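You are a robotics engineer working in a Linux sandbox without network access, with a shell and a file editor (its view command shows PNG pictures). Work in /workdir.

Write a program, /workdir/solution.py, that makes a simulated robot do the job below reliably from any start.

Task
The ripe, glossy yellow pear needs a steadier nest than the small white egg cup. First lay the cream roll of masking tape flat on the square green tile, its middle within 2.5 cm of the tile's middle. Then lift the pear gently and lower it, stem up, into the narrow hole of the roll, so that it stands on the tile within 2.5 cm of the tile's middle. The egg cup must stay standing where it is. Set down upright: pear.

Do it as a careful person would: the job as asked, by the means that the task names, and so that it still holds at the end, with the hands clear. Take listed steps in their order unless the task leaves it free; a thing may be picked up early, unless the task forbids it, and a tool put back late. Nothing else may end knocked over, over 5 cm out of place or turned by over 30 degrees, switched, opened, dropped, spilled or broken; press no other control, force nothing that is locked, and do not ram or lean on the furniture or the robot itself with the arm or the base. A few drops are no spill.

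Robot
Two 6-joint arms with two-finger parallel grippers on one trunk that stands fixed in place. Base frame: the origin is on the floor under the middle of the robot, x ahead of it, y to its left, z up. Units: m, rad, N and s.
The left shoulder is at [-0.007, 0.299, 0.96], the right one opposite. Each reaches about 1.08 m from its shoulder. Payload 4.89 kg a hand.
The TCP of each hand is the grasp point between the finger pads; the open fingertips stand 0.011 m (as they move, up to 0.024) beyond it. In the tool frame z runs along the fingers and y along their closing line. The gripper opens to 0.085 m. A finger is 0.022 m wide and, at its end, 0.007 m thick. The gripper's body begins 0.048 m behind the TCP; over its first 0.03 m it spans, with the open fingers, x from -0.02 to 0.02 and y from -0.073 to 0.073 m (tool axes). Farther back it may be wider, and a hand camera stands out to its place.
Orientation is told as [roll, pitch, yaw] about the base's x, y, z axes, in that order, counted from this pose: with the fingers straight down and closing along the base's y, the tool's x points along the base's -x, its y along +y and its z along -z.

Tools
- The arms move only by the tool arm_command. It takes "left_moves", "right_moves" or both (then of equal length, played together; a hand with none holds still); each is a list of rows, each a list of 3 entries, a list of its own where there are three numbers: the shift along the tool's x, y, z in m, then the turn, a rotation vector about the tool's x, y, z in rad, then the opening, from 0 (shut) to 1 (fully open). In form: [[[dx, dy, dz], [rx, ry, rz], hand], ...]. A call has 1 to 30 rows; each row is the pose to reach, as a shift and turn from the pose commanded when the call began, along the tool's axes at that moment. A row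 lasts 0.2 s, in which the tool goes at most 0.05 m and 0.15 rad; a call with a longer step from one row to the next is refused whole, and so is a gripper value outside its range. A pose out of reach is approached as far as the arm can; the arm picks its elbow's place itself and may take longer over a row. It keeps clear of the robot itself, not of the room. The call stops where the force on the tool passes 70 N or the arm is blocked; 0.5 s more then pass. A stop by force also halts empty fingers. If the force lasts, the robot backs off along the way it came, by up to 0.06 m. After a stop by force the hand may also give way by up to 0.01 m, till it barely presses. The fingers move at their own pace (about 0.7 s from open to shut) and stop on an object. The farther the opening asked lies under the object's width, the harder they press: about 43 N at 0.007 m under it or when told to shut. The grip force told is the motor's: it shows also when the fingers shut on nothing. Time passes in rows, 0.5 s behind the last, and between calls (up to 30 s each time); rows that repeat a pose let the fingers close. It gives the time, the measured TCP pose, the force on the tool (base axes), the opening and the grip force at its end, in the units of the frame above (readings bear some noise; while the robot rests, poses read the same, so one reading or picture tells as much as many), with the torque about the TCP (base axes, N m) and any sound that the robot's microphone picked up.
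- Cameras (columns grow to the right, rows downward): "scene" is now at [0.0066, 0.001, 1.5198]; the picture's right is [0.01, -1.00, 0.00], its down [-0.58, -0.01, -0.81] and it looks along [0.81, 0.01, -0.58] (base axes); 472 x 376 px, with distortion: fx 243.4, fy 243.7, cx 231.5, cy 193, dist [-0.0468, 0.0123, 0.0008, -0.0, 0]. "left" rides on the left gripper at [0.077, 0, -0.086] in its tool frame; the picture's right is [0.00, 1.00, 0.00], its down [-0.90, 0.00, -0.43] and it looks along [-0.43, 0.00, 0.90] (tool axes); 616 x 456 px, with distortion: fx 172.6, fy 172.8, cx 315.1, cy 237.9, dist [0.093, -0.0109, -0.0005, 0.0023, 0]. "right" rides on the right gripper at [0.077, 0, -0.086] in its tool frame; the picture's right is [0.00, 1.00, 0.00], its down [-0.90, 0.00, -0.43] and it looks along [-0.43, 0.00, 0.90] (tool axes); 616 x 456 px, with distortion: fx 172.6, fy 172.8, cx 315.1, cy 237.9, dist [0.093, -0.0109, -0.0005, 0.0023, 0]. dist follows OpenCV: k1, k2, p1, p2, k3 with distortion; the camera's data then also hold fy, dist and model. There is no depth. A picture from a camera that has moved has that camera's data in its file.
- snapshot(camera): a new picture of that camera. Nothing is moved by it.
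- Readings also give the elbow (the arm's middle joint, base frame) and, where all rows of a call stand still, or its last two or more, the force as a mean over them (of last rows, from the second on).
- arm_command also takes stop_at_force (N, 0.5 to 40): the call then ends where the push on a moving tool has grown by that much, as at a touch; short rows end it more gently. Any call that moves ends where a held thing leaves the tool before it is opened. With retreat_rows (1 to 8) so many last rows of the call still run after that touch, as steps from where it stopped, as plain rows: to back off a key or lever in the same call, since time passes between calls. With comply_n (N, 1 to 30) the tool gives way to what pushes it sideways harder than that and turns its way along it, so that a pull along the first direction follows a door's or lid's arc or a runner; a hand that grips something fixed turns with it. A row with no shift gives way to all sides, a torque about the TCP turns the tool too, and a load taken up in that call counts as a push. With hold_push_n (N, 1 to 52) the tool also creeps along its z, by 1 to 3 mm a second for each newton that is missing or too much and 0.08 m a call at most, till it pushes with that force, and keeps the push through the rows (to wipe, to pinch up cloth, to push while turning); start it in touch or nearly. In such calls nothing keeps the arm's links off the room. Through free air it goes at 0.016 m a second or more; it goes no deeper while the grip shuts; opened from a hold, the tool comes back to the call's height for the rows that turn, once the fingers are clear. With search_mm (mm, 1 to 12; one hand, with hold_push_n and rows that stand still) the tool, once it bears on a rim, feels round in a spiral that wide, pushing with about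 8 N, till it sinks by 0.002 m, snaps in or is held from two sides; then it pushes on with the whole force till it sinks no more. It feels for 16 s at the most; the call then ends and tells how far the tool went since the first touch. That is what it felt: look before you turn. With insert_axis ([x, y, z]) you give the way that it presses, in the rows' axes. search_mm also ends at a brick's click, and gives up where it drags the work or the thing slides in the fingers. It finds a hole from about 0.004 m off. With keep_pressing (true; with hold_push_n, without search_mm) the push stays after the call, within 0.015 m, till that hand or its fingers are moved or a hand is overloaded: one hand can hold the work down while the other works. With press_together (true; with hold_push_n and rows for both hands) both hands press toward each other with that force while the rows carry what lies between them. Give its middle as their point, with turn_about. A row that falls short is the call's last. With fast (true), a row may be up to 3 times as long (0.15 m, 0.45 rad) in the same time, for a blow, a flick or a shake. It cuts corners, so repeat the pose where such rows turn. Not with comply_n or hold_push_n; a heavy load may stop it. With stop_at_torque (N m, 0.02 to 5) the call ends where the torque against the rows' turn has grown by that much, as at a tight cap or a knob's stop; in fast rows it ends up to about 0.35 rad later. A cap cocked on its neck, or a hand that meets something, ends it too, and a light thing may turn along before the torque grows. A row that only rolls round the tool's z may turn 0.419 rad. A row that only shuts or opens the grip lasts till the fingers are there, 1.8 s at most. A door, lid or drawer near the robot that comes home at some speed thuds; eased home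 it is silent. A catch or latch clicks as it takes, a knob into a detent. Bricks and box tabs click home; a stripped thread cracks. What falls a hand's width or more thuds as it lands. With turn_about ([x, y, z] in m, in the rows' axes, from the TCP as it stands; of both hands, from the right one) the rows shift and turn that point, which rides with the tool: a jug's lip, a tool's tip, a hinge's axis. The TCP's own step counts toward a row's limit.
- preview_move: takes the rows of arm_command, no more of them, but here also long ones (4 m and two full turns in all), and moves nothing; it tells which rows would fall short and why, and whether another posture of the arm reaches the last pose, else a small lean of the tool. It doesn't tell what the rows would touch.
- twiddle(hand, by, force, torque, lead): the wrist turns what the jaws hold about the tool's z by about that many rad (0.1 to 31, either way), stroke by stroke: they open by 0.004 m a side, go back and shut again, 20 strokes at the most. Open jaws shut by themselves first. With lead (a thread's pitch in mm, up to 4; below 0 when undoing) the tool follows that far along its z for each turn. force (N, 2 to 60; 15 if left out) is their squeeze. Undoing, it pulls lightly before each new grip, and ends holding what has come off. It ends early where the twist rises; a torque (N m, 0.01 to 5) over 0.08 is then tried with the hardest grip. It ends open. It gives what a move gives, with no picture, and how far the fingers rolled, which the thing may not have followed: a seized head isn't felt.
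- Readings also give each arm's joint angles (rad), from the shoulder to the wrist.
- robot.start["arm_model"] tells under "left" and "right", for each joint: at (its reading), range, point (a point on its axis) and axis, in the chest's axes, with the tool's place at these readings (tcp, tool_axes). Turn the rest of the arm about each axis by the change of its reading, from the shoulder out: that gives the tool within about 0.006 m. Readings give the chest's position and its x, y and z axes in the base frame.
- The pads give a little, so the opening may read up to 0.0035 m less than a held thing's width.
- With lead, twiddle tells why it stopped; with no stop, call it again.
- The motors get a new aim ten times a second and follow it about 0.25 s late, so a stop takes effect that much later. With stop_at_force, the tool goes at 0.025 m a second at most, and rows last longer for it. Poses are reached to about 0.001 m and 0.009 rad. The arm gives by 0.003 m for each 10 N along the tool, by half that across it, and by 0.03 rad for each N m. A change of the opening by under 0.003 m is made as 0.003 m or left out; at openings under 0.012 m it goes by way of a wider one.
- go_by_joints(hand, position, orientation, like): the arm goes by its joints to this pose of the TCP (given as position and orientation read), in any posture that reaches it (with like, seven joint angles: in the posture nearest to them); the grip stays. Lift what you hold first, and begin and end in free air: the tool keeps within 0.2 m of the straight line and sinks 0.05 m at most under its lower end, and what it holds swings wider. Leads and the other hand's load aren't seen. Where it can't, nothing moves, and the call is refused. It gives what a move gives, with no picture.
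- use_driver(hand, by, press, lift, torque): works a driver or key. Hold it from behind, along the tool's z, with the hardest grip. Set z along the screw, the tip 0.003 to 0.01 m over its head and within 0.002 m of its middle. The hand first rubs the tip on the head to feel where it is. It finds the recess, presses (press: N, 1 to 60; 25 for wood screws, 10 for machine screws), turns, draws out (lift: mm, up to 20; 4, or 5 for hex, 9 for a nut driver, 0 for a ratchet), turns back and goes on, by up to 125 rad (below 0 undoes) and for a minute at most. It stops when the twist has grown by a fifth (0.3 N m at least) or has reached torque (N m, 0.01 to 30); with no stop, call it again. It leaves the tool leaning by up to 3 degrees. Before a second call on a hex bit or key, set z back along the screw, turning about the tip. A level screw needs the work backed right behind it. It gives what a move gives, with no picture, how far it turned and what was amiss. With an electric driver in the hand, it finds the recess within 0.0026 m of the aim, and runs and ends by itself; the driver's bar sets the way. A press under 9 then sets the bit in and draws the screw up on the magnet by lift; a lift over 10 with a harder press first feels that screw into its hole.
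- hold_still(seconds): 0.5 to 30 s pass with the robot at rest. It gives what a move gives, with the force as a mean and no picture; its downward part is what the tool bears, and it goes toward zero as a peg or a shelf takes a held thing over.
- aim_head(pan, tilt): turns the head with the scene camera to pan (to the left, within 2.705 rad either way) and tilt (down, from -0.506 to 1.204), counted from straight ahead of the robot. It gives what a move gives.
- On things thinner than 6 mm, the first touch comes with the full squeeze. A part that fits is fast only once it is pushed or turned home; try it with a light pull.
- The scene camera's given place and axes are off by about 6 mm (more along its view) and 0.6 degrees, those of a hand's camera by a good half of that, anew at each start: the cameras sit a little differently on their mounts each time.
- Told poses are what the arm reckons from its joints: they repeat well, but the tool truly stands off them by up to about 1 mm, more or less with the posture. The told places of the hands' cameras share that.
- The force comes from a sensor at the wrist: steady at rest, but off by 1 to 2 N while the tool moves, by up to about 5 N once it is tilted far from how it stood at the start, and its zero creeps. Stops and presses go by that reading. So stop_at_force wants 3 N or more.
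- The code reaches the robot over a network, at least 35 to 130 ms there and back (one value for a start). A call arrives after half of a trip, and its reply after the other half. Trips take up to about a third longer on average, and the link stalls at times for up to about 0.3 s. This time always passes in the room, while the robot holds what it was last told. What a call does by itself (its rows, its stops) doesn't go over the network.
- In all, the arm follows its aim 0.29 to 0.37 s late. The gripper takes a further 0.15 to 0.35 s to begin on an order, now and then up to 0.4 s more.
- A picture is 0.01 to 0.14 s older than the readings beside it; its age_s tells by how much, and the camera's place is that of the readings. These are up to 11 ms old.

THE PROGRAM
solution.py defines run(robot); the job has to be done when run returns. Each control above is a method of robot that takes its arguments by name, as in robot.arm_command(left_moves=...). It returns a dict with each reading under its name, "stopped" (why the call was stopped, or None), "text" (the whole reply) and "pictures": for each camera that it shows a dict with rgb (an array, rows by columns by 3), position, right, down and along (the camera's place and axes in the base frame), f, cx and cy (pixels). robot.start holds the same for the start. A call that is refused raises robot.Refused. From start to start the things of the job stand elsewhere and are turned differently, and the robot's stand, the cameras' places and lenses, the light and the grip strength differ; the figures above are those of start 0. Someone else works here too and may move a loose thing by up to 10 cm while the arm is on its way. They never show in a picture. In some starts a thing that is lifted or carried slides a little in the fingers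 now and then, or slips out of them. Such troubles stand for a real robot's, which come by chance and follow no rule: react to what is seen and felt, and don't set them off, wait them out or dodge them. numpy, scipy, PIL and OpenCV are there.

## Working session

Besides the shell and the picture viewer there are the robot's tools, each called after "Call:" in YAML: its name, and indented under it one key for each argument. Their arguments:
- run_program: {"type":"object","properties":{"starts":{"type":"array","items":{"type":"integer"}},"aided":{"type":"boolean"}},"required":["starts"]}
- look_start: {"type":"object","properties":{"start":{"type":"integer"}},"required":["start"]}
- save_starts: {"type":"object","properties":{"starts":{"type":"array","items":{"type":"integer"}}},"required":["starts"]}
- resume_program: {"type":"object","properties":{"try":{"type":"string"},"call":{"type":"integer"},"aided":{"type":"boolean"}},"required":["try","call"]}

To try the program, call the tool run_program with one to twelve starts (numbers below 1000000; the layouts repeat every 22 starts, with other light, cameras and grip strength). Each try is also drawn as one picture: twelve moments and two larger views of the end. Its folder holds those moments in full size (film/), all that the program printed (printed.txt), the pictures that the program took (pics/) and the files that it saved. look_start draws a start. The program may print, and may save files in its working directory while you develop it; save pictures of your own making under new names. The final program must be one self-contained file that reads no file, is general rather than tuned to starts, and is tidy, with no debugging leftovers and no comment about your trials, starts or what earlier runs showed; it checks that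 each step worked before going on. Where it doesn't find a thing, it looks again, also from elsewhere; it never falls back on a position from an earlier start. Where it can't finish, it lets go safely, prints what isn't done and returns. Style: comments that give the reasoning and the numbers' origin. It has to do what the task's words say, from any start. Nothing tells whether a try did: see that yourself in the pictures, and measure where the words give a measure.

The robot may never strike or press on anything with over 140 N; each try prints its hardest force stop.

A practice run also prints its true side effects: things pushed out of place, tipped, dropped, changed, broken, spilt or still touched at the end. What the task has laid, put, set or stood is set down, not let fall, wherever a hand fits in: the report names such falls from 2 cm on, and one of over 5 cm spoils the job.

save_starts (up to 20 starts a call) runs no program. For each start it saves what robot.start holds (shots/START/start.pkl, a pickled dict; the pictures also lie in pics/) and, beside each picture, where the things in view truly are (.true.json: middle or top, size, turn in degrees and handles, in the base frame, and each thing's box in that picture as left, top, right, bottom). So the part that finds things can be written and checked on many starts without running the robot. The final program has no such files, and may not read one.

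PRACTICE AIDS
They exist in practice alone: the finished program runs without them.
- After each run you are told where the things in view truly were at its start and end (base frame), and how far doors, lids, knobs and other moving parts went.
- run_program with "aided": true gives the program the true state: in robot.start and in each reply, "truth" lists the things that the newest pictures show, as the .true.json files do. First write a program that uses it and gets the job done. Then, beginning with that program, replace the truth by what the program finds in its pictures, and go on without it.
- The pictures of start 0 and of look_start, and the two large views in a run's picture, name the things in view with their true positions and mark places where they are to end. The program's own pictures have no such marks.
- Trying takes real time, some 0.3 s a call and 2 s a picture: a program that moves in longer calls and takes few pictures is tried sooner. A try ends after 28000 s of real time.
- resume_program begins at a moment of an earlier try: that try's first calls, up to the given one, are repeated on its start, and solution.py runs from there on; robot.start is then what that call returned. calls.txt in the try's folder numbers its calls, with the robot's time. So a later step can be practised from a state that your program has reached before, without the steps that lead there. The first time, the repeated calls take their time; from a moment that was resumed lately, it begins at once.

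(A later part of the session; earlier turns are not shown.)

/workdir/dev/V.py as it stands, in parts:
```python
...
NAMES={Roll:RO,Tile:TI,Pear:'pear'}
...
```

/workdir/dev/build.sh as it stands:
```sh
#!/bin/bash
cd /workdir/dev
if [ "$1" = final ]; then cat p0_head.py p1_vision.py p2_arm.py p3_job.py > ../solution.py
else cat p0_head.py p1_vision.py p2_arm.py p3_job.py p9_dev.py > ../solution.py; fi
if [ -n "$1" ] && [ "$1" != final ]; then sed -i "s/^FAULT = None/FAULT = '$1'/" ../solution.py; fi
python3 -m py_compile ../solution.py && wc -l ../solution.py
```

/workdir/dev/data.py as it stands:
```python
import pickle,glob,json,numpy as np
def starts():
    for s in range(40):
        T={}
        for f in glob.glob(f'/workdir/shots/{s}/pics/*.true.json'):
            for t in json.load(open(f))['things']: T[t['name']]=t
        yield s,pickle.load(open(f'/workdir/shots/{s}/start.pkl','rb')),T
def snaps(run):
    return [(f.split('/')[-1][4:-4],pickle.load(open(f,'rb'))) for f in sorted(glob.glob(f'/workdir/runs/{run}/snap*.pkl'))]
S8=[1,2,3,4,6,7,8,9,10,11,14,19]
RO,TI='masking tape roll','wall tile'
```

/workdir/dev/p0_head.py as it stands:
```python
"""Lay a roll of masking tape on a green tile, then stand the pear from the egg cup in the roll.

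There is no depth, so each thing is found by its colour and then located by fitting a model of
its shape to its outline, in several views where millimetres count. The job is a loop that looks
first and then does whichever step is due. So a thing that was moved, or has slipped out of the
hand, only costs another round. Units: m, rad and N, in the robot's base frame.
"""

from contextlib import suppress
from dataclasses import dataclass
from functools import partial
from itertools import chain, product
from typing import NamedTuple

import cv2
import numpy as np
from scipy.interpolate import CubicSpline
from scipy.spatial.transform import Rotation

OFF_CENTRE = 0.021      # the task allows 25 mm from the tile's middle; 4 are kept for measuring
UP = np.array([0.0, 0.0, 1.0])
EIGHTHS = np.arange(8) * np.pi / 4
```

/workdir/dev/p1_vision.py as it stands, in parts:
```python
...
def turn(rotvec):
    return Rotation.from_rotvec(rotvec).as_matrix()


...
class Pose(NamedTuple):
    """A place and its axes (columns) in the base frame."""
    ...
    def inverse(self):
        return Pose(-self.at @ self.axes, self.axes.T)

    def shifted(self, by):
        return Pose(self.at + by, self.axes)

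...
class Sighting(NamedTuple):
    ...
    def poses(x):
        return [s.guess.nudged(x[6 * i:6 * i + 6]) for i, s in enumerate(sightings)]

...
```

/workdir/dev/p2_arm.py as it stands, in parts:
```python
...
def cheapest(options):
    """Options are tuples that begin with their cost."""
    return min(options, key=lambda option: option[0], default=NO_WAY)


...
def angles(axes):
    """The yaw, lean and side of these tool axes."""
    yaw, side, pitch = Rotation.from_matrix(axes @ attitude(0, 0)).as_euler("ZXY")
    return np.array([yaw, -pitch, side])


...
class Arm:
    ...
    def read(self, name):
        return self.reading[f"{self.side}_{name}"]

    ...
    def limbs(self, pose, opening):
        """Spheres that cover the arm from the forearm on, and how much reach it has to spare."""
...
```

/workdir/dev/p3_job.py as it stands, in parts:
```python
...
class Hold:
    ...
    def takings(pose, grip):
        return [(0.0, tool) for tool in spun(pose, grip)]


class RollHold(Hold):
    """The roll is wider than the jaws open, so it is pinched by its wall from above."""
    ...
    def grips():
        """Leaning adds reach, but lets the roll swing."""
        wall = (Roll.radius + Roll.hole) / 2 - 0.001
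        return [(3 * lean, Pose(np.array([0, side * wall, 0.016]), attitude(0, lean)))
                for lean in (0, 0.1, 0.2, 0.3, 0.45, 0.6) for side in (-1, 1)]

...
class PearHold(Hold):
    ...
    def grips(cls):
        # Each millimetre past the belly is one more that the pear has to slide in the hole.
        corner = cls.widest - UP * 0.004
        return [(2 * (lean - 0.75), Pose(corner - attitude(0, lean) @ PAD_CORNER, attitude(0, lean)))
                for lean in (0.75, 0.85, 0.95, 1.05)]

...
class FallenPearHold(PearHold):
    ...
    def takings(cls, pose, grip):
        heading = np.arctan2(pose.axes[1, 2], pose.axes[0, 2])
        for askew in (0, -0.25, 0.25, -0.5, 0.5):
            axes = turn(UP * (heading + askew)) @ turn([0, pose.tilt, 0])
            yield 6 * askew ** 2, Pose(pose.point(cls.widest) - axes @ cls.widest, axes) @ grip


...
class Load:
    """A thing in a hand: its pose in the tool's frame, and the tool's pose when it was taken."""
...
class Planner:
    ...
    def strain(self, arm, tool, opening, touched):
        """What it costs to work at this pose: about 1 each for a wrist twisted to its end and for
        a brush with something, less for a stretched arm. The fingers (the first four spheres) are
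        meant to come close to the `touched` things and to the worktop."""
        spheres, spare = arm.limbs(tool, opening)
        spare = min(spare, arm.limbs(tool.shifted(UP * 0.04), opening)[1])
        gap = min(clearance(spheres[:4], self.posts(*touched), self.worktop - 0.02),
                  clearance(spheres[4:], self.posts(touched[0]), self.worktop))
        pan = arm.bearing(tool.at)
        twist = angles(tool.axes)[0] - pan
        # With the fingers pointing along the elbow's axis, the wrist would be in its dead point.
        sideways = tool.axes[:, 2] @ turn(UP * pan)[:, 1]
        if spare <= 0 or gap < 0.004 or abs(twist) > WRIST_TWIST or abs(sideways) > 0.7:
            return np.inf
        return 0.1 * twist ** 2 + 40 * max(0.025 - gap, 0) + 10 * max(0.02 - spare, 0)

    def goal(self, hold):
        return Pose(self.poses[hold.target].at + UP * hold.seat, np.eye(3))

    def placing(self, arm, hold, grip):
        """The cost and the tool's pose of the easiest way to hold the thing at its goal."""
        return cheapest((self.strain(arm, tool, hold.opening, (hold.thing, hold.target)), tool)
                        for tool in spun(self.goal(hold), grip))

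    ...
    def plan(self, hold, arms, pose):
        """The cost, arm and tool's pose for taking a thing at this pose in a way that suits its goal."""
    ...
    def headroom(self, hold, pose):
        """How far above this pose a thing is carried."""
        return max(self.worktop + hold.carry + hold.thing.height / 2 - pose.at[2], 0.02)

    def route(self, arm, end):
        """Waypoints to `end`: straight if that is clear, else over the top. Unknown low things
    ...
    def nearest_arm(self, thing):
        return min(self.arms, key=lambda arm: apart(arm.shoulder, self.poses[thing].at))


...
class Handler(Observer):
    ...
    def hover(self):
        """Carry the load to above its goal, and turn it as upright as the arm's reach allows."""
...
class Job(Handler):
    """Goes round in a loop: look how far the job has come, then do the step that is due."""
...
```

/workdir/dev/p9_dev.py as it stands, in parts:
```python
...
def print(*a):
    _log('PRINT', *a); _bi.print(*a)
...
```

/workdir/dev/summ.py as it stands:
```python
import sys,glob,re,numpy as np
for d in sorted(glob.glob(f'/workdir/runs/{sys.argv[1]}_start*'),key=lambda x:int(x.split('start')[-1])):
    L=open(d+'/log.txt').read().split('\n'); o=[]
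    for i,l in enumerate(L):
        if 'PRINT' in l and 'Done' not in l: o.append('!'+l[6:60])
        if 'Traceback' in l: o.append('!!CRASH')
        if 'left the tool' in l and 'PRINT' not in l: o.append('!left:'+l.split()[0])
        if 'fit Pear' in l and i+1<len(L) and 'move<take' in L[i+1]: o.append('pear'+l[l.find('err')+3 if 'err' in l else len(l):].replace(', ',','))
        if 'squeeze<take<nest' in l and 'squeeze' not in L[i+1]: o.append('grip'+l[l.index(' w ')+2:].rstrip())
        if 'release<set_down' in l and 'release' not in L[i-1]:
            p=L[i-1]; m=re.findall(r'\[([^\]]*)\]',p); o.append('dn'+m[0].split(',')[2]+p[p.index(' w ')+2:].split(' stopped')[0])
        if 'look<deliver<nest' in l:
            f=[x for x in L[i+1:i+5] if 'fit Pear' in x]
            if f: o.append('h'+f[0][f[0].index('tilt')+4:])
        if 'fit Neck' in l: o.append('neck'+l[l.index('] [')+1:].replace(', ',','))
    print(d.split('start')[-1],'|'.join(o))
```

```bash
cd /workdir/dev; cat V.py; cat > t34.py <<'E'
from V import *
exec(compile(open('p3_job.py').read(),'p3','exec'))
class R: pass
r=R(); r.start=pickle.load(open('/workdir/shots/13/start.pkl','rb'))
j=Job(r); j.worktop=0.92
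print(j.arms[0].shoulder)
j.poses={Tile:Pose(np.array([0.759,-0.156,0.923]),np.eye(3)),Roll:Pose(np.array([0.649,0.277,0.945]),np.eye(3)),Pear:Pose(np.array([0.903,-0.423,1.018]),np.eye(3))}
j.cup=np.array([0.903,-0.423,0.982])
for arm in j.arms:
  for cost,grip in RollHold.grips():
    a,t=cheapest(j.takings(arm,RollHold,j.poses[Roll],grip)); b,p=j.placing(arm,RollHold,grip)
    print(arm.side,round(cost,2),np.round(grip.at,3),round(a,3),round(b,3), None if p is None or b==np.inf else (np.round(angles(p.axes),2), round(arm.limbs(p.shifted(UP*0.04),0)[1],4),round(arm.limbs(p.shifted(UP*0.06),0)[1],4)))
E
python3 t34.py
```

```text
for _f in ('p0_head.py','p1_vision.py','p2_arm.py'): exec(compile(open('/workdir/dev/'+_f).read(),_f,'exec'))
from data import *
np.set_printoptions(precision=1,suppress=True,linewidth=200)
NAMES={Roll:RO,Tile:TI,Pear:'pear'}
def truth(T,th):
    t=T[NAMES[th]]; y=np.radians(t['yaw']); R=turn(UP*y)
    if th is Pear or (th is Roll and t['tilt']<=2): R=R@turn([0,-np.radians(t['tilt']),0])
    p=Pose(np.array(t['centre']),R)
    return p@Pose(np.array([-.0003,-.0011,0]),tipping(unit(np.array([-.072,-.054,1])))) if th is Pear else p
def draw(view,items,scale=1):
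    im=np.clip(view.rgb[...,::-1],0,255).astype(np.uint8).copy(); im=cv2.resize(im,None,fx=scale,fy=scale,interpolation=cv2.INTER_CUBIC)
    for th,pose in items:
        if pose is None: continue
        loc=th.outline(pose.inverse().point(view.camera().at))[0]
        for p in view.pixels(pose.point(loc)):
            if np.isfinite(p).all(): cv2.circle(im,tuple(np.round((p+.5)*scale-.5).astype(int).tolist()),0 if scale<2 else 1,(0,0,255),-1)
        for p in find_edges(view,th,pose,3).found: cv2.circle(im,tuple(np.round((p+.5)*scale-.5).astype(int).tolist()),0 if scale<2 else 1,(255,0,0),-1)
    return im
def snap(run,n):
    d=pickle.load(open(glob.glob(f'/workdir/runs/{run}/snap{n:02d}*.pkl')[0],'rb'))
    return View(d['pic'],np.zeros(6) if d.get('mount') is None else d['mount']),d['T']
[0.1 0.4 1. ]
left 0 [ 0. -0.  0.] 0.0 inf None
left 0 [0. 0. 0.] 0.0 0.301 (array([ 0.5, -0. ,  0. ]), np.float64(0.0002), np.float64(-0.0072))
left 0.3 [ 0. -0.  0.] 0.0 0.184 (array([-1.4,  0.1,  0. ]), np.float64(0.0084), np.float64(0.0011))
left 0.3 [0. 0. 0.] 0.0 0.135 (array([0.1, 0.1, 0. ]), np.float64(0.0101), np.float64(0.0029))
left 0.6 [ 0. -0.  0.] 0.0 0.01 (array([-0.9,  0.2,  0. ]), np.float64(0.0204), np.float64(0.0135))
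left 0.6 [0. 0. 0.] 0.0 0.001 (array([-0.4,  0.2,  0. ]), np.float64(0.0231), np.float64(0.0161))
left 0.9 [ 0. -0.  0.] 0.0 0.0 (array([-0.6,  0.3,  0. ]), np.float64(0.033), np.float64(0.0264))
left 0.9 [0. 0. 0.] 0.0 0.0 (array([-0.5,  0.3,  0. ]), np.float64(0.0449), np.float64(0.0381))
left 1.35 [ 0. -0.  0.] 0.0 0.0 (array([-0.6,  0.5,  0. ]), np.float64(0.0684), np.float64(0.0622))
left 1.35 [0. 0. 0.] 0.0 0.0 (array([-0.5,  0.5,  0. ]), np.float64(0.0803), np.float64(0.074))
left 1.8 [ 0. -0.  0.] 0.0 0.0 (array([-0.6,  0.6,  0. ]), np.float64(0.1002), np.float64(0.0946))
left 1.8 [0. 0. 0.] 0.0 0.0 (array([-0.5,  0.6, -0. ]), np.float64(0.1123), np.float64(0.1065))
right 0 [ 0. -0.  0.] inf 0.0 (array([ 0.1, -0. ,  0. ]), np.float64(0.1194), np.float64(0.1107))
right 0 [0. 0. 0.] inf 0.0 (array([ 0.2, -0. ,  0. ]), np.float64(0.1021), np.float64(0.0937))
right 0.3 [ 0. -0.  0.] inf 0.0 (array([0.1, 0.1, 0. ]), np.float64(0.1455), np.float64(0.1368))
right 0.3 [0. 0. 0.] inf 0.0 (array([0.2, 0.1, 0. ]), np.float64(0.1281), np.float64(0.1197))
right 0.6 [ 0. -0.  0.] inf 0.0 (array([0.1, 0.2, 0. ]), np.float64(0.1714), np.float64(0.1628))
right 0.6 [0. 0. 0.] inf 0.0 (array([0.2, 0.2, 0. ]), np.float64(0.1539), np.float64(0.1455))
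right 0.9 [ 0. -0.  0.] 0.0 0.0 (array([ 0.1,  0.3, -0. ]), np.float64(0.1969), np.float64(0.1884))
right 0.9 [0. 0. 0.] 0.002 0.0 (array([0.2, 0.3, 0. ]), np.float64(0.1792), np.float64(0.171))
right 1.35 [ 0. -0.  0.] 0.0 0.0 (array([0.1, 0.5, 0. ]), np.float64(0.2335), np.float64(0.2254))
right 1.35 [0. 0. 0.] 0.0 0.0 (array([0.2, 0.5, 0. ]), np.float64(0.2154), np.float64(0.2076))
right 1.8 [ 0. -0.  0.] 0.0 0.0 (array([0.1, 0.6, 0. ]), np.float64(0.267), np.float64(0.2596))
right 1.8 [0. 0. 0.] 0.0 0.0 (array([0.2, 0.6, 0. ]), np.float64(0.2485), np.float64(0.2414))
```

```bash
cd /workdir/dev; cp p3_job.py p3_job_v5.py; cat > t35.py <<'E'
import sys
from V import *
exec(compile(open(sys.argv[1]).read(),'p3','exec'))
import json,collections,time
class R: pass
rng=np.random.default_rng(0); res=collections.Counter(); t0=time.time(); leans=collections.Counter()
for s in range(22):
    r=R(); r.start=pickle.load(open(f'/workdir/shots/{s}/start.pkl','rb'))
    T={}
    for f in glob.glob(f'/workdir/shots/{s}/**/*.true.json',recursive=True):
        d=json.load(open(f))
        for x in (d.get('things',[]) if isinstance(d,dict) else d): T[x['name']]=x
    for k in range(10):
        stand=np.r_[rng.normal(0,0.02,2),0]
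        P={th:Pose(np.array(T[NAMES[th]]['centre'])+stand,np.eye(3)) for th in (Roll,Tile,Pear)}
        for hold in (RollHold,PearHold):
            j=Job(r); j.worktop=0.92; j.poses=dict(P); j.cup=np.r_[P[Pear].at[:2],0.982]
            if hold is PearHold: j.poses[Roll]=j.goal(RollHold)
            j.go=lambda arm,end:(j.route(arm,end),setattr(arm,'aim',end))
            arms=j.arms if hold is RollHold else [j.nearest_arm(Pear)]
            c,arm,tool=j.plan(hold,arms,j.poses[hold.thing])
            if c==np.inf: res[hold.__name__,'noplan']+=1; print(s,hold.__name__,'noplan',np.round(P[hold.thing].at,2).tolist(),np.round(P[Tile].at,2).tolist()); continue
            leans[hold.__name__,round(float(angles(tool.axes)[1]),2)]+=1
            pose=j.poses.pop(hold.thing); j.pear_taken=hold is PearHold
            for m in range(4):
                e=Pose(rng.normal(0,0.004,3),turn(rng.normal(0,0.04,3)))
                j.load=Load(arm,hold,tool.inverse()@pose@e,tool); j.load.check=lambda:None; arm.aim=tool.shifted(UP*j.headroom(hold,pose))
                try:
                    j.hover(); tag='ok'
                    sp=arm.limbs(arm.aim,0)[1]
                    if sp<-0.005: tag='stretched'
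                except Setback as e: tag=str(e)
                res[hold.__name__,tag]+=1
                if tag!='ok': print(s,hold.__name__,tag,round(c,2))
print(res,sorted(leans.items()),time.time()-t0)
E
python3 - <<'E'
s=open('p3_job.py').read()
old='''        """What it costs to work at this pose: about 1 each for a wrist twisted to its end and for
        a brush with something, less for a stretched arm. The fingers (the first four spheres) are
        meant to come close to the `touched` things and to the worktop."""'''
new='''        """What it costs to work at this pose: about 1 each for a wrist twisted to its end, for a
        brush with something, and for an arm with no reach left to follow a load's slide. The
        fingers (the first four spheres) may come close to the `touched` things and the worktop."""'''
assert old in s; s=s.replace(old,new)
old='40 * max(0.025 - gap, 0) + 10 * max(0.02 - spare, 0)'
new='40 * max(0.025 - gap, 0) + 70 * max(0.02 - spare, 0)'
assert old in s; s=s.replace(old,new)
open('p3_job.py','w').write(s)
E
(python3 t35.py p3_job_v5.py > o5.txt &) ; python3 t35.py p3_job.py > o6.txt; sleep 5; tail -30 o5.txt; echo ------; tail -30 o6.txt
```

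```text
12 RollHold stretched 0.29
12 RollHold stretched 0.29
12 RollHold stretched 0.06
13 RollHold stretched 0.5
13 RollHold stretched 0.5
13 RollHold stretched 0.52
13 RollHold stretched 0.52
13 RollHold stretched 0.52
13 RollHold stretched 0.1
13 RollHold stretched 0.25
13 RollHold stretched 0.25
13 RollHold stretched 0.25
13 RollHold stretched 0.24
13 RollHold stretched 0.54
13 RollHold stretched 0.54
13 RollHold stretched 0.54
13 RollHold the left hand can't reach the place for the roll 0.54
14 RollHold stretched 0.16
14 RollHold stretched 0.14
14 RollHold stretched 0.28
14 RollHold stretched 0.28
16 RollHold stretched 0.55
16 RollHold the left hand can't reach the place for the roll 0.55
16 RollHold stretched 0.79
16 RollHold stretched 0.79
16 RollHold the left hand can't reach the place for the roll 1.08
16 RollHold stretched 0.23
16 RollHold stretched 0.23
16 RollHold stretched 0.23
Counter({('PearHold', 'ok'): 880, ('RollHold', 'ok'): 825, ('RollHold', 'stretched'): 44, ('RollHold', "the left hand can't reach the place for the roll"): 11}) [(('PearHold', 0.75), 220), (('RollHold', -0.0), 184), (('RollHold', 0.1), 12), (('RollHold', 0.2), 14), (('RollHold', 0.3), 6), (('RollHold', 0.45), 4)] 72.35561966896057
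------
14 RollHold stretched 0.22
Counter({('PearHold', 'ok'): 880, ('RollHold', 'ok'): 879, ('RollHold', 'stretched'): 1}) [(('PearHold', 0.75), 217), (('PearHold', 0.85), 3), (('RollHold', -0.0), 170), (('RollHold', 0.1), 13), (('RollHold', 0.2), 23), (('RollHold', 0.3), 6), (('RollHold', 0.45), 8)] 73.66295528411865
```

```bash
cd /workdir/dev; ./build.sh
```

```text
1395 ../solution.py
```

Call:
run_program:
  starts: [79,88,89,90,91,92,93,94,95,96,97,98]
  aided: false

```text
start 79: the program ran to its end; ended at 151 s after 77 calls; force stops 0; side effects: pear was let fall 2 cm into its place; picture: runs/035_start79/film.png
truly, at the start (base frame, m): masking tape roll middle [0.646, 0.275, 0.947], turned 0.0 degrees; wall tile middle [0.755, -0.156, 0.924], turned 177.0 degrees; pear middle [0.879, -0.413, 1.028], turned -32.0 degrees; egg cup middle [0.883, -0.416, 0.951], turned -33.0 degrees; steel scourer middle [0.734, 0.17, 0.942]
truly, at the end (base frame, m): masking tape roll middle [0.753, -0.155, 0.953], turned -29.0 degrees; wall tile middle [0.755, -0.156, 0.924], turned 177.0 degrees; pear middle [0.754, -0.154, 0.977], turned -11.0 degrees; egg cup middle [0.883, -0.415, 0.951], turned -33.0 degrees
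truly, parts that move: tap spout turns from -45 (shut) to 50 (open) degrees: 0 at the start, 0 to 0 on the way, 0 at the end; tap lever turns from 0 (shut) to 28 (open) degrees: -0 at the start, -0 to -0 on the way, -0 at the end; upper sink drawer slides from 0 (shut) to 380 (open) mm: 0 at the start, 0 to 0 on the way, 0 at the end; kettle lid turns from 0 (shut) to 82 (open) degrees: -0 at the start, -0 to -0 on the way, -0 at the end
Done: the pear stands in the roll on the tile.

start 88: the program ran to its end; ended at 141 s after 74 calls; force stops 0; side effects: pear was let fall 2 cm into its place; picture: runs/035_start88/film.png
truly, at the start (base frame, m): masking tape roll middle [0.696, 0.225, 0.947], turned 0.0 degrees; wall tile middle [0.698, -0.194, 0.924], turned 167.0 degrees; pear middle [0.816, -0.199, 1.028], turned -46.0 degrees; egg cup middle [0.82, -0.203, 0.951], turned -47.0 degrees
truly, at the end (base frame, m): masking tape roll middle [0.696, -0.196, 0.953], turned 39.0 degrees; wall tile middle [0.698, -0.194, 0.924], turned 167.0 degrees; pear middle [0.698, -0.195, 0.977], turned -43.0 degrees; egg cup middle [0.82, -0.202, 0.951], turned -46.0 degrees
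truly, parts that move: tap spout turns from -45 (shut) to 50 (open) degrees: 0 at the start, 0 to 0 on the way, 0 at the end; tap lever turns from 0 (shut) to 28 (open) degrees: -0 at the start, -0 to -0 on the way, -0 at the end; upper sink drawer slides from 0 (shut) to 380 (open) mm: 0 at the start, 0 to 0 on the way, 0 at the end
Done: the pear stands in the roll on the tile.

start 89: the program ran to its end; ended at 138 s after 74 calls; force stops 0; side effects: pear was let fall 2 cm into its place; picture: runs/035_start89/film.png
truly, at the start (base frame, m): masking tape roll middle [0.646, 0.225, 0.947], turned 0.0 degrees; wall tile middle [0.812, -0.168, 0.924], turned 111.0 degrees; pear middle [1.028, -0.194, 1.028], turned 11.0 degrees; egg cup middle [1.033, -0.193, 0.951], turned 11.0 degrees
truly, at the end (base frame, m): masking tape roll middle [0.81, -0.168, 0.953], turned 40.0 degrees; wall tile middle [0.812, -0.168, 0.924], turned 111.0 degrees; pear middle [0.811, -0.169, 0.977], turned 19.0 degrees; egg cup middle [1.033, -0.192, 0.951], turned 11.0 degrees
truly, parts that move: tap spout turns from -45 (shut) to 50 (open) degrees: 0 at the start, 0 to 0 on the way, 0 at the end; upper sink drawer slides from 0 (shut) to 380 (open) mm: 0 at the start, 0 to 0 on the way, 0 at the end; tap lever turns from 0 (shut) to 28 (open) degrees: -0 at the start, -0 to -0 on the way, -0 at the end
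Done: the pear stands in the roll on the tile.

start 90: the program ran to its end; ended at 139 s after 73 calls; force stops 0; side effects: none; picture: runs/035_start90/film.png
truly, at the start (base frame, m): masking tape roll middle [0.596, 0.275, 0.947], turned 0.0 degrees; wall tile middle [0.808, -0.102, 0.924], turned 22.0 degrees; pear middle [0.699, -0.354, 1.028], turned 54.0 degrees; egg cup middle [0.702, -0.35, 0.951], turned 53.0 degrees; steel scourer middle [0.684, 0.17, 0.942]
truly, at the end (base frame, m): masking tape roll middle [0.805, -0.101, 0.953], turned 8.0 degrees; wall tile middle [0.808, -0.102, 0.924], turned 22.0 degrees; pear middle [0.806, -0.104, 0.977], turned 75.0 degrees; egg cup middle [0.702, -0.351, 0.951], turned 53.0 degrees
truly, parts that move: tap spout turns from -45 (shut) to 50 (open) degrees: 0 at the start, 0 to 0 on the way, 0 at the end; tap lever turns from 0 (shut) to 28 (open) degrees: -0 at the start, -0 to -0 on the way, -0 at the end; upper sink drawer slides from 0 (shut) to 380 (open) mm: 0 at the start, 0 to 0 on the way, 0 at the end
Done: the pear stands in the roll on the tile.

start 91: the program ran to its end; ended at 151 s after 77 calls; force stops 0; side effects: none; picture: runs/035_start91/film.png
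truly, at the start (base frame, m): masking tape roll middle [0.646, 0.325, 0.947], turned 0.0 degrees; wall tile middle [0.673, -0.03, 0.924], turned 54.0 degrees; pear middle [0.945, -0.27, 1.028], turned 58.0 degrees; egg cup middle [0.948, -0.266, 0.951], turned 57.0 degrees; steel scourer middle [0.734, 0.22, 0.942]
truly, at the end (base frame, m): masking tape roll middle [0.673, -0.03, 0.953], turned -28.0 degrees; wall tile middle [0.673, -0.03, 0.924], turned 54.0 degrees; pear middle [0.673, -0.031, 0.977], turned 83.0 degrees; egg cup middle [0.948, -0.266, 0.951], turned 57.0 degrees
truly, parts that move: tap spout turns from -45 (shut) to 50 (open) degrees: 0 at the start, 0 to 0 on the way, 0 at the end; tap lever turns from 0 (shut) to 28 (open) degrees: -0 at the start, -0 to -0 on the way, -0 at the end; upper sink drawer slides from 0 (shut) to 380 (open) mm: 0 at the start, 0 to 0 on the way, 0 at the end
Done: the pear stands in the roll on the tile.

start 92: the program ran to its end; ended at 155 s after 77 calls; force stops 0; side effects: none; picture: runs/035_start92/film.png
truly, at the start (base frame, m): masking tape roll middle [0.646, 0.225, 0.947], turned 0.0 degrees; wall tile middle [0.724, -0.168, 0.924], turned 162.0 degrees; pear middle [0.78, -0.481, 1.028], turned 110.0 degrees; egg cup middle [0.778, -0.476, 0.951], turned 110.0 degrees; steel scourer middle [0.734, 0.12, 0.942]
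truly, at the end (base frame, m): masking tape roll middle [0.724, -0.168, 0.953], turned 31.0 degrees; wall tile middle [0.724, -0.168, 0.924], turned 162.0 degrees; pear middle [0.726, -0.167, 0.977], turned 132.0 degrees; egg cup middle [0.778, -0.476, 0.951], turned 110.0 degrees
truly, parts that move: tap spout turns from -45 (shut) to 50 (open) degrees: 0 at the start, 0 to 0 on the way, 0 at the end; upper sink drawer slides from 0 (shut) to 380 (open) mm: 0 at the start, 0 to 0 on the way, 0 at the end
Done: the pear stands in the roll on the tile.

start 93: the program ran to its end; ended at 146 s after 76 calls; force stops 0; side effects: none; picture: runs/035_start93/film.png
truly, at the start (base frame, m): masking tape roll middle [0.646, 0.225, 0.947], turned 0.0 degrees; wall tile middle [0.68, -0.139, 0.924], turned 124.0 degrees; pear middle [0.829, -0.318, 1.028], turned 77.0 degrees; egg cup middle [0.83, -0.313, 0.951], turned 76.0 degrees; steel scourer middle [0.734, 0.12, 0.942]
truly, at the end (base frame, m): masking tape roll middle [0.68, -0.138, 0.953], turned -38.0 degrees; wall tile middle [0.68, -0.139, 0.924], turned 124.0 degrees; pear middle [0.682, -0.139, 0.977], turned 90.0 degrees; egg cup middle [0.831, -0.313, 0.951], turned 76.0 degrees
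truly, parts that move: tap spout turns from -45 (shut) to 50 (open) degrees: 0 at the start, 0 to 0 on the way, 0 at the end; tap lever turns from 0 (shut) to 28 (open) degrees: -0 at the start, -0 to -0 on the way, -0 at the end; upper sink drawer slides from 0 (shut) to 380 (open) mm: 0 at the start, 0 to 0 on the way, 0 at the end
Done: the pear stands in the roll on the tile.

start 94: the program ran to its end; ended at 153 s after 75 calls; force stops 0; side effects: none; picture: runs/035_start94/film.png
truly, at the start (base frame, m): masking tape roll middle [0.646, 0.325, 0.947], turned 0.0 degrees; wall tile middle [0.722, -0.092, 0.924], turned -130.0 degrees; pear middle [0.924, -0.357, 1.028], turned 52.0 degrees; egg cup middle [0.927, -0.353, 0.951], turned 51.0 degrees; steel scourer middle [0.734, 0.22, 0.942]
truly, at the end (base frame, m): masking tape roll middle [0.722, -0.092, 0.953], turned -44.0 degrees; wall tile middle [0.722, -0.092, 0.924], turned -130.0 degrees; pear middle [0.722, -0.094, 0.977], turned 77.0 degrees; egg cup middle [0.927, -0.354, 0.951], turned 51.0 degrees
truly, parts that move: tap spout turns from -45 (shut) to 50 (open) degrees: 0 at the start, 0 to 0 on the way, 0 at the end; tap lever turns from 0 (shut) to 28 (open) degrees: -0 at the start, -0 to -0 on the way, -0 at the end; upper sink drawer slides from 0 (shut) to 380 (open) mm: 0 at the start, 0 to 0 on the way, 0 at the end; kettle lid turns from 0 (shut) to 82 (open) degrees: -0 at the start, -0 to -0 on the way, -0 at the end
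Done: the pear stands in the roll on the tile.

start 95: the program ran to its end; ended at 147 s after 75 calls; force stops 0; side effects: pear was let fall 2 cm into its place; picture: runs/035_start95/film.png
truly, at the start (base frame, m): masking tape roll middle [0.646, 0.325, 0.947], turned 0.0 degrees; wall tile middle [0.694, -0.019, 0.924], turned 169.0 degrees; pear middle [0.95, -0.299, 1.028], turned 129.0 degrees; egg cup middle [0.946, -0.295, 0.951], turned 129.0 degrees; steel scourer middle [0.734, 0.22, 0.942]
truly, at the end (base frame, m): masking tape roll middle [0.695, -0.016, 0.953], turned -29.0 degrees; wall tile middle [0.694, -0.019, 0.924], turned 169.0 degrees; pear middle [0.697, -0.017, 0.977], turned 152.0 degrees; egg cup middle [0.947, -0.295, 0.951], turned 129.0 degrees
truly, parts that move: tap spout turns from -45 (shut) to 50 (open) degrees: 0 at the start, 0 to 0 on the way, 0 at the end; tap lever turns from 0 (shut) to 28 (open) degrees: -0 at the start, -0 to -0 on the way, -0 at the end; upper sink drawer slides from 0 (shut) to 380 (open) mm: 0 at the start, 0 to 0 on the way, 0 at the end
Done: the pear stands in the roll on the tile.

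start 96: the program ran to its end; ended at 147 s after 75 calls; force stops 0; side effects: none; picture: runs/035_start96/film.png
truly, at the start (base frame, m): masking tape roll middle [0.646, 0.325, 0.947], turned 0.0 degrees; wall tile middle [0.782, -0.008, 0.926], turned -32.0 degrees; pear middle [0.766, -0.225, 1.028], turned -178.0 degrees; egg cup middle [0.761, -0.225, 0.951], turned -178.0 degrees
truly, at the end (base frame, m): masking tape roll middle [0.781, -0.006, 0.955], turned -29.0 degrees; wall tile middle [0.782, -0.008, 0.926], turned -32.0 degrees; pear middle [0.782, -0.005, 0.978], turned -163.0 degrees; egg cup middle [0.761, -0.224, 0.951], turned -178.0 degrees
truly, parts that move: tap spout turns from -45 (shut) to 50 (open) degrees: 0 at the start, 0 to 0 on the way, 0 at the end; tap lever turns from 0 (shut) to 28 (open) degrees: -0 at the start, -0 to -0 on the way, -0 at the end; upper sink drawer slides from 0 (shut) to 380 (open) mm: 0 at the start, 0 to 0 on the way, 0 at the end
Done: the pear stands in the roll on the tile.

start 97: the program ran to its end; ended at 156 s after 76 calls; force stops 0; side effects: none; picture: runs/035_start97/film.png
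truly, at the start (base frame, m): masking tape roll middle [0.646, 0.275, 0.947], turned 0.0 degrees; wall tile middle [0.721, -0.146, 0.924], turned -117.0 degrees; pear middle [0.673, -0.577, 1.028], turned 136.0 degrees; egg cup middle [0.669, -0.573, 0.951], turned 135.0 degrees; safety glasses middle [0.9, -0.551, 0.937], turned 0.0 degrees
truly, at the end (base frame, m): masking tape roll middle [0.72, -0.147, 0.953], turned 17.0 degrees; wall tile middle [0.721, -0.146, 0.924], turned -117.0 degrees; pear middle [0.721, -0.146, 0.977], turned 175.0 degrees; egg cup middle [0.67, -0.572, 0.951], turned 136.0 degrees
truly, parts that move: tap spout turns from -45 (shut) to 50 (open) degrees: 0 at the start, 0 to 0 on the way, 0 at the end; tap lever turns from 0 (shut) to 28 (open) degrees: -0 at the start, -0 to -0 on the way, -0 at the end; upper sink drawer slides from 0 (shut) to 380 (open) mm: 0 at the start, 0 to 0 on the way, 0 at the end; kettle lid turns from 0 (shut) to 82 (open) degrees: -0 at the start, -0 to -0 on the way, -0 at the end; kettle switch turns from 0 (shut) to 14 (open) degrees: 0 at the start, 0 to 0 on the way, 0 at the end
Done: the pear stands in the roll on the tile.

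start 98: the program ran to its end; ended at 151 s after 74 calls; force stops 0; side effects: none; picture: runs/035_start98/film.png
truly, at the start (base frame, m): masking tape roll middle [0.596, 0.325, 0.947], turned 0.0 degrees; wall tile middle [0.653, -0.171, 0.924], turned -175.0 degrees; pear middle [0.946, -0.071, 1.028], turned -150.0 degrees; egg cup middle [0.942, -0.073, 0.951], turned -151.0 degrees
truly, at the end (base frame, m): masking tape roll middle [0.652, -0.169, 0.953], turned -47.0 degrees; wall tile middle [0.653, -0.171, 0.924], turned -175.0 degrees; pear middle [0.652, -0.167, 0.977], turned -148.0 degrees; egg cup middle [0.942, -0.073, 0.951], turned -150.0 degrees
truly, parts that move: tap spout turns from -45 (shut) to 50 (open) degrees: 0 at the start, 0 to 0 on the way, 0 at the end; tap lever turns from 0 (shut) to 28 (open) degrees: -0 at the start, -0 to -0 on the way, -0 at the end; upper sink drawer slides from 0 (shut) to 380 (open) mm: 0 at the start, 0 to 0 on the way, 0 at the end
Done: the pear stands in the roll on the tile.
```

```bash
cd /workdir/dev; python3 summ.py 035; python3 summ.py 034; for s in 88 89 90 91; do echo == $s; grep -n -A9 "feel<set_down<deliver<nest" ../runs/035_start$s/log.txt | cut -c1-190 | head -12; done; grep -n "class Pear" -A32 p1_vision.py; grep -n "class Roll" -A14 p1_vision.py
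```

```text
79 pear|neck [0.9,0.9,0.89] |neck [0.9,0.9,0.89] |neck [0.89,0.9,0.91] |neck [0.88,0.89,0.9] |neck [0.89,0.9,0.9] |neck [0.9,0.9,0.91] |neck [0.9,0.88,0.81] |neck [0.48,0.5,0.75] |neck [0.89,0.89,0.87] 
88 pear|grip 0.0608 25.1|neck [1.0,0.96,1.0] |neck [1.0,0.97,1.0] |neck [1.0,0.97,1.0] |neck [1.0,0.97,1.0] |neck [1.0,0.96,1.0] |neck [1.0,0.97,1.0] |neck [1.0,0.97,1.0] |neck [1.0,0.96,1.0] |neck [1.0,0.97,1.0] 
89 pear|grip 0.0622 25.3|neck [0.93,1.0,0.88] |neck [0.93,1.0,0.88] |neck [0.92,1.0,0.88] |neck [0.92,1.0,0.88] |neck [0.94,1.0,0.88] |neck [0.93,1.0,0.88] |neck [0.95,0.91,0.66] |neck [0.93,1.0,0.83] |neck [0.95,1.0,0.88] 
90 pear|grip 0.0616 17.0|neck [0.96,1.0,0.86] |neck [0.95,1.0,0.84] |neck [0.95,1.0,0.86] |neck [0.96,1.0,0.86] |neck [0.96,1.0,0.88] |neck [0.74,0.84,0.66] |neck [0.95,0.93,0.66] |neck [1.0,0.95,0.71] |neck [0.95,1.0,0.85] 
91 pear|neck [0.92,0.93,0.9] |neck [0.94,0.92,0.92] |neck [0.93,0.93,0.9] |neck [0.93,0.92,0.89] |neck [0.94,0.92,0.91] |neck [0.94,0.92,0.9] |neck [0.93,0.31,0.2] |neck [0.29,0.49,0.23] |neck [0.94,0.92,0.91] 
92 pear|neck [1.0,0.9,0.93] |neck [0.32,0.61,0.92] |neck [0.99,0.89,0.92] |neck [0.99,0.9,0.93] |neck [0.99,0.91,0.93] |neck [1.0,0.91,0.94] |neck [0.99,0.91,0.94] |neck [0.28,0.82,0.8] |neck [0.99,0.9,0.94] 
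93 pear|neck [0.93,1.0,0.95] |neck [0.93,1.0,0.95] |neck [0.94,1.0,0.95] |neck [0.94,1.0,0.95] |neck [0.94,1.0,0.96] |neck [0.07,0.24,1.0] |neck [1.0,0.93,0.8] |neck [0.69,0.94,0.57] |neck [0.93,1.0,0.95] 
94 pear|grip 0.0612 16.0|neck [0.94,0.99,0.92] |neck [0.93,0.98,0.92] |neck [0.92,0.99,0.92] |neck [0.93,0.99,0.9] |neck [0.93,0.99,0.92] |neck [0.45,0.43,0.88] |neck [1.0,0.94,0.75] |neck [0.32,0.58,0.24] |neck [0.93,0.98,0.91] 
95 pear|grip 0.0614 16.6|neck [1.0,0.96,0.91] |neck [0.98,0.88,0.84] |neck [1.0,0.96,0.84] |neck [1.0,0.97,0.88] |neck [1.0,0.96,0.92] |neck [0.6,1.0,0.9] |neck [1.0,0.96,0.91] |neck [1.0,0.96,0.94] |neck [0.95,0.88,0.88] 
96 pear|grip 0.0619 22.3|neck [0.99,0.99,0.93] |neck [0.33,0.63,0.54] |neck [0.98,0.98,0.95] |neck [0.98,0.99,0.96] |neck [0.99,0.99,0.95] |neck [0.99,0.99,0.92] |neck [0.99,1.0,0.89] |neck [0.99,0.99,0.89] |neck [0.4,0.79,0.9] 
97 pear|grip 0.0619 17.3|neck [0.99,1.0,0.87] |neck [0.39,0.78,0.94] |neck [1.0,1.0,0.85] |neck [0.99,1.0,0.86] |neck [0.99,1.0,0.87] |neck [1.0,1.0,0.85] |neck [0.99,1.0,0.86] |neck [0.94,0.95,0.88] |neck [0.73,0.95,0.84] 
98 pear|grip 0.06 21.6|neck [0.88,0.9,0.95] |neck [0.34,0.64,0.46] |neck [0.88,0.9,0.91] |neck [0.88,0.9,0.9] |neck [0.88,0.9,0.89] |neck [0.87,0.9,0.94] |neck [0.9,0.87,0.94] |neck [0.52,0.68,0.24] |neck [0.23,0.59,0.92] 
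76 pear|grip 0.0603 15.6|neck [0.97,0.97,0.99] |neck [0.36,0.66,0.42] |neck [0.98,0.99,0.99] |neck [0.97,0.99,0.98] |neck [0.97,0.99,0.99] |neck [0.97,0.97,0.99] |neck [0.97,0.97,1.0] |neck [0.37,0.64,0.41] |neck [0.81,0.96,0.87] 
77 pear|grip 0.0619 20.1|neck [0.91,0.98,0.94] |neck [0.18,0.32,0.24] |neck [0.9,0.99,0.95] |neck [0.9,0.99,0.94] |neck [0.92,0.99,0.96] |neck [0.92,0.99,0.95] |neck [0.91,0.99,0.97] |neck [0.93,0.96,0.92] |neck [0.32,0.76,0.96] 
78 pear|neck [0.86,0.67,0.95] |neck [0.85,0.6,0.94] |neck [0.86,0.66,0.94] |neck [0.85,0.64,0.96] |neck [0.85,0.63,0.95] |neck [0.85,0.62,0.96] |neck [0.86,0.58,0.79] |neck [0.46,0.72,0.18] |neck [0.86,0.6,0.96] 
79 !Setback: the left hand can't reach the place for the r|!Setback: the left hand can't reach the place for the r|!Setback: the left hand can't reach the place for the r|!Setback: the left hand can't reach the place for the r|!Not done, or not seen to be: laying the roll on the ti
80 pear|grip 0.0616 16.8|neck [1.0,1.0,0.93] |neck [1.0,1.0,0.94] |neck [1.0,1.0,0.94] |neck [1.0,1.0,0.93] |neck [1.0,1.0,0.93] |neck [1.0,1.0,0.94] |neck [1.0,1.0,0.93] |neck [1.0,1.0,0.94] |neck [1.0,1.0,0.92] 
81 pear|grip 0.0612 19.8|neck [0.97,0.92,0.91] |neck [0.98,0.93,0.89] |neck [0.97,0.92,0.91] |neck [0.98,0.91,0.89] |neck [0.97,0.92,0.91] |neck [0.96,0.93,0.92] |neck [0.98,0.92,0.92] |neck [0.47,0.56,0.9] |neck [0.97,0.93,0.92] 
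82 pear|grip 0.0619 22.7|neck [0.93,0.89,0.57] |neck [0.2,0.37,0.75] |neck [0.94,0.88,0.6] |neck [0.94,0.9,0.58] |neck [0.94,0.89,0.6] |neck [0.94,0.89,0.55] |neck [0.93,0.88,0.55] |neck [0.54,0.2,0.33] |neck [0.69,0.83,0.64] 
83 pear|grip 0.0608 22.4|neck [0.91,0.89,1.0] |neck [0.44,0.91,0.37] |neck [0.9,0.9,1.0] |neck [0.92,0.9,1.0] |neck [0.92,0.9,1.0] |neck [0.92,0.9,1.0] |neck [0.9,0.9,1.0] |neck [0.91,0.91,1.0] |neck [0.87,0.89,0.97] 
84 pear|grip 0.0608 15.6|neck [0.9,0.86,0.89] |neck [0.68,0.34,0.33] |neck [0.87,0.89,0.89] |neck [0.89,0.87,0.88] |neck [0.91,0.86,0.88] |neck [0.92,0.84,0.88] |neck [0.92,0.86,0.92] |neck [0.3,0.67,0.17] |neck [0.89,0.86,0.88] 
85 pear|grip 0.0614 21.9|neck [0.8,0.83,0.7] |neck [0.29,0.41,0.83] |neck [0.77,0.83,0.74] |neck [0.8,0.82,0.71] |neck [0.8,0.82,0.69] |neck [0.13,0.28,0.89] |neck [0.57,0.15,0.08] |neck [0.45,0.71,0.21] |neck [0.5,0.53,0.84] 
86 pear|grip 0.0612 18.3|neck [0.93,1.0,0.85] |neck [0.93,1.0,0.87] |neck [0.93,1.0,0.85] |neck [0.93,1.0,0.84] |neck [0.92,1.0,0.86] |neck [0.15,0.28,0.94] |neck [0.98,0.91,0.8] |neck [0.24,0.6,0.29] |neck [0.93,1.0,0.87] 
87 pear|grip 0.0624 17.7|neck [0.96,0.91,1.0] |neck [0.34,0.81,0.9] |neck [0.96,0.91,0.99] |neck [0.95,0.9,1.0] |neck [1.0,0.91,1.0] |neck [0.54,0.66,0.91] |neck [1.0,0.91,0.97] |neck [0.32,0.85,0.51] |neck [1.0,0.91,1.0] 
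== 88
86:60 t114 R feel<set_down<deliver<nest_pear n15 [0.691, -0.197, 1.004] [-0.0, -0.75, 0.1] F [0.3, -0.6, 0.4] w 0.0608 24.9 
87:61 t116 R feel<set_down<deliver<nest_pear n4 [0.691, -0.197, 0.999] [-0.0, -0.75, 0.1] F [0.2, -0.9, 0.6] w 0.0608 25.0 
88-62 t117 R grip<release<let_go<set_down n1 [0.691, -0.197, 0.999] [-0.0, -0.75, 0.1] F [0.3, -0.9, 2.2] w 0.0597 0.0 
89-63 t118 R release<let_go<set_down<deliver n1 [0.692, -0.197, 1.004] [-0.0, -0.75, 0.1] F [0.3, -0.7, 2.1] w 0.0597 0.1 
90-64 t119 R grip<release<let_go<set_down n1 [0.692, -0.197, 1.004] [-0.0, -0.75, 0.1] F [0.0, -0.7, 1.9] w 0.0796 0.0 
91-65 t122 R let_go<set_down<deliver<nest_pear n8 [0.64, -0.202, 1.058] [-0.0, -0.75, 0.1] F [0.0, -1.0, 2.2] w 0.0796 0.1 
92-66 t125 R move<go<look_at<confirmed n13 [0.74, -0.19, 1.122] [-0.0, -0.0, 0.14] F [0.2, -0.2, 0.2] w 0.0796 0.1 
93-67 snap21 right look<look_at<confirmed<find
94-      detect Roll ([0.696, -0.197, 0.953], 1.0) 
95-68 t129 R move<go<look_at<measure_nest n18 [0.636, -0.159, 1.082] [0.0, -0.8, -0.56] F [-0.4, -0.8, 2.5] w 0.0796 0.0 
96-69 snap22 right look<look_at<measure_nest<next_step
== 89
85:59 t110 R feel<set_down<deliver<nest_pear n15 [0.807, -0.168, 1.005] [0.0, -0.74, 0.2] F [-0.9, 1.2, -1.3] w 0.0625 20.6 
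86:60 t112 R feel<set_down<deliver<nest_pear n4 [0.807, -0.167, 1.0] [0.0, -0.74, 0.2] F [0.3, 0.7, -1.2] w 0.0625 20.5 
87-61 t113 R grip<release<let_go<set_down n1 [0.807, -0.168, 1.0] [0.0, -0.74, 0.21] F [0.2, 0.8, -1.6] w 0.0636 12.3 
88-62 t115 R grip<release<let_go<set_down n1 [0.807, -0.168, 1.0] [0.0, -0.74, 0.21] F [-0.5, 1.1, 0.2] w 0.0636 0.0 
89-63 t116 R release<let_go<set_down<deliver n1 [0.807, -0.168, 1.005] [0.0, -0.74, 0.21] F [-0.1, 1.1, -0.2] w 0.0636 0.1 
90-64 t117 R grip<release<let_go<set_down n1 [0.807, -0.168, 1.005] [0.0, -0.74, 0.21] F [-0.2, 1.1, -0.1] w 0.0795 0.1 
91-65 t119 R let_go<set_down<deliver<nest_pear n8 [0.757, -0.178, 1.06] [0.0, -0.74, 0.21] F [-0.6, 2.0, 0.3] w 0.0795 0.1 
92-66 t122 R move<go<look_at<confirmed n10 [0.822, -0.165, 1.129] [0.0, -0.19, 0.16] F [-0.1, -0.1, -0.3] w 0.0795 0.0 
93-67 snap21 right look<look_at<confirmed<find
94-      detect Roll ([0.811, -0.168, 0.954], 1.0) 
95-68 t126 R move<go<look_at<measure_nest n16 [0.752, -0.131, 1.083] [-0.01, -0.79, -0.53] F [0.2, 2.2, 0.3] w 0.0795 0.0 
== 90
83:59 t112 R feel<set_down<deliver<nest_pear n15 [0.802, -0.103, 1.002] [-0.01, -0.75, 0.21] F [1.9, 0.1, -2.5] w 0.0605 13.8 
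84:60 t113 R feel<set_down<deliver<nest_pear n4 [0.802, -0.103, 0.998] [-0.01, -0.75, 0.21] F [2.1, 0.0, -1.0] w 0.0605 14.3 
85-61 t115 R grip<release<let_go<set_down n1 [0.802, -0.104, 0.998] [-0.01, -0.74, 0.21] F [2.2, -0.8, 0.3] w 0.0605 0.6 
86-62 t116 R release<let_go<set_down<deliver n1 [0.802, -0.103, 1.003] [-0.01, -0.74, 0.21] F [2.3, 0.1, -1.5] w 0.0605 0.1 
87-63 t117 R grip<release<let_go<set_down n1 [0.802, -0.104, 1.003] [-0.01, -0.74, 0.21] F [1.7, 0.0, -1.4] w 0.0792 0.0 
88-64 t120 R let_go<set_down<deliver<nest_pear n8 [0.752, -0.113, 1.058] [-0.01, -0.74, 0.21] F [1.8, -0.3, -1.7] w 0.0792 0.1 
89-65 t122 R move<go<look_at<confirmed n10 [0.816, -0.099, 1.127] [-0.01, -0.2, 0.24] F [1.0, -0.1, -1.0] w 0.0792 0.1 
90-66 snap21 right look<look_at<confirmed<find
91-      detect Roll ([0.804, -0.102, 0.952], 1.0) 
92-67 t126 R move<go<look_at<measure_nest n16 [0.743, -0.07, 1.082] [-0.0, -0.8, -0.46] F [1.9, 0.2, -1.3] w 0.0792 0.0 
93-68 snap22 right look<look_at<measure_nest<next_step
== 91
86:61 t120 R feel<set_down<deliver<nest_pear n15 [0.668, -0.031, 1.006] [0.0, -0.75, 0.4] F [-0.9, -1.0, -2.0] w 0.0604 16.4 
87:62 t121 R feel<set_down<deliver<nest_pear n4 [0.668, -0.031, 1.0] [0.0, -0.75, 0.4] F [-1.1, -1.4, -2.0] w 0.0604 16.8 
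88-63 t123 R grip<release<let_go<set_down n1 [0.668, -0.031, 1.0] [0.0, -0.75, 0.4] F [-1.0, -1.3, -2.5] w 0.0612 11.7 
89-64 t124 R grip<release<let_go<set_down n1 [0.668, -0.031, 1.0] [0.0, -0.75, 0.4] F [-0.8, -1.2, -0.2] w 0.0624 5.7 
90-65 t126 R grip<release<let_go<set_down n1 [0.668, -0.031, 1.0] [0.0, -0.75, 0.4] F [-0.7, -1.4, -0.7] w 0.0632 0.1 
91-66 t127 R release<let_go<set_down<deliver n1 [0.668, -0.031, 1.005] [0.0, -0.75, 0.4] F [-1.1, -1.3, -0.9] w 0.0632 0.1 
92-67 t128 R grip<release<let_go<set_down n1 [0.668, -0.031, 1.005] [0.0, -0.75, 0.4] F [-1.2, -1.2, -0.7] w 0.0792 0.1 
93-68 t130 R let_go<set_down<deliver<nest_pear n8 [0.621, -0.051, 1.06] [0.0, -0.75, 0.4] F [-1.1, -1.1, -0.7] w 0.0792 0.1 
94-69 t134 R move<go<look_at<confirmed n13 [0.713, -0.013, 1.124] [0.0, -0.0, 0.39] F [-0.2, -0.6, -0.2] w 0.0792 0.0 
95-70 snap21 right look<look_at<confirmed<find
96-      detect Roll ([0.672, -0.031, 0.954], 1.0) 
201:class Pear:
202-    name = "pear"
203-    height, radius, belly = 0.097, 0.034, -0.017      # the belly is widest below the middle
204-    lying = 1.93                                      # its tilt when it rests on belly and neck
205-    rise, span, wobble = 0.108, 0.085, 0.25           # it stands that high in the egg cup
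206-    least_support, view_lean = 0.6, 0.8
207-    contrast, step = (0.65, 0.65, -1.0), 0.2
208-    points, normals = lathe([
209-        (0.0080, -0.0495), (0.0200, -0.0478), (0.0278, -0.0399), (0.0323, -0.0301),
210-        (0.0339, -0.0210), (0.0334, -0.0107), (0.0305, 0.0), (0.0257, 0.0100), (0.0206, 0.0200),
211-        (0.0170, 0.0300), (0.0136, 0.0400), (0.0105, 0.0460), (0.0050, 0.0485)])
212-
213-    @staticmethod
214-    def coloured(rgb, level, slack=0.0):
215-        red, blue = hues(rgb)
216-        # The glossy skin pales where it mirrors the window, so the brighter, the less yellow.
217-        limit = np.interp(rgb[..., 1], (140, 235), (-0.45, -0.2))
218-        bright = rgb[..., 1] > (0.8 - 7 * slack) * level
219-        yellow = (blue < limit + 2.5 * slack) & (abs(red - 0.06) < 0.13 + slack) & bright
220-        # Pure glare passes at an edge only: in a patch it would join the pear to the white cup.
221-        return yellow | ((rgb[..., 1] > 225) & (slack > 0))
222-
223-    @classmethod
224-    def outline(cls, eye):
225-        rays = unit(cls.points - eye)
226-        grazed = np.flatnonzero(abs((rays * cls.normals).sum(1)) < 0.04)
227-        grazed = grazed[::max(1, len(grazed) // 100)]
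228-        return cls.points[grazed], np.cross(rays[grazed], cls.normals[grazed]), cls.normals[grazed]
229-
230-    @classmethod
231-    def guesses(cls, view, border, height):
232-        """The widest circle within the patch is the belly, and its size tells its distance.
233-        The tip lies on the ray farthest from it, either nearer to the camera or farther off."""
116:class Roll:
117-    name = "roll"
118-    radius, hole, height = 0.0522, 0.0390, 0.050
119-    rise, span, wobble = 0.025, 0.11, 0.04
120-    least_support, view_lean = 0.55, 0.0
121-    contrast, step = (1.0, 0.0, 0.0), 0.25
122-
123-    @staticmethod
124-    def coloured(rgb, level, slack=0.0):
125-        red, blue = hues(rgb)
126-        cream = (blue < -0.11 + 3 * slack) & (rgb[..., 1] > (1.2 - 4 * slack) * level)
127-        glaring = rgb[..., 1] > 205
128-        return (cream | glaring) & (blue > -0.42) & (abs(red - 0.01) < 0.075 + slack / 2)
129-
130-    @classmethod
```

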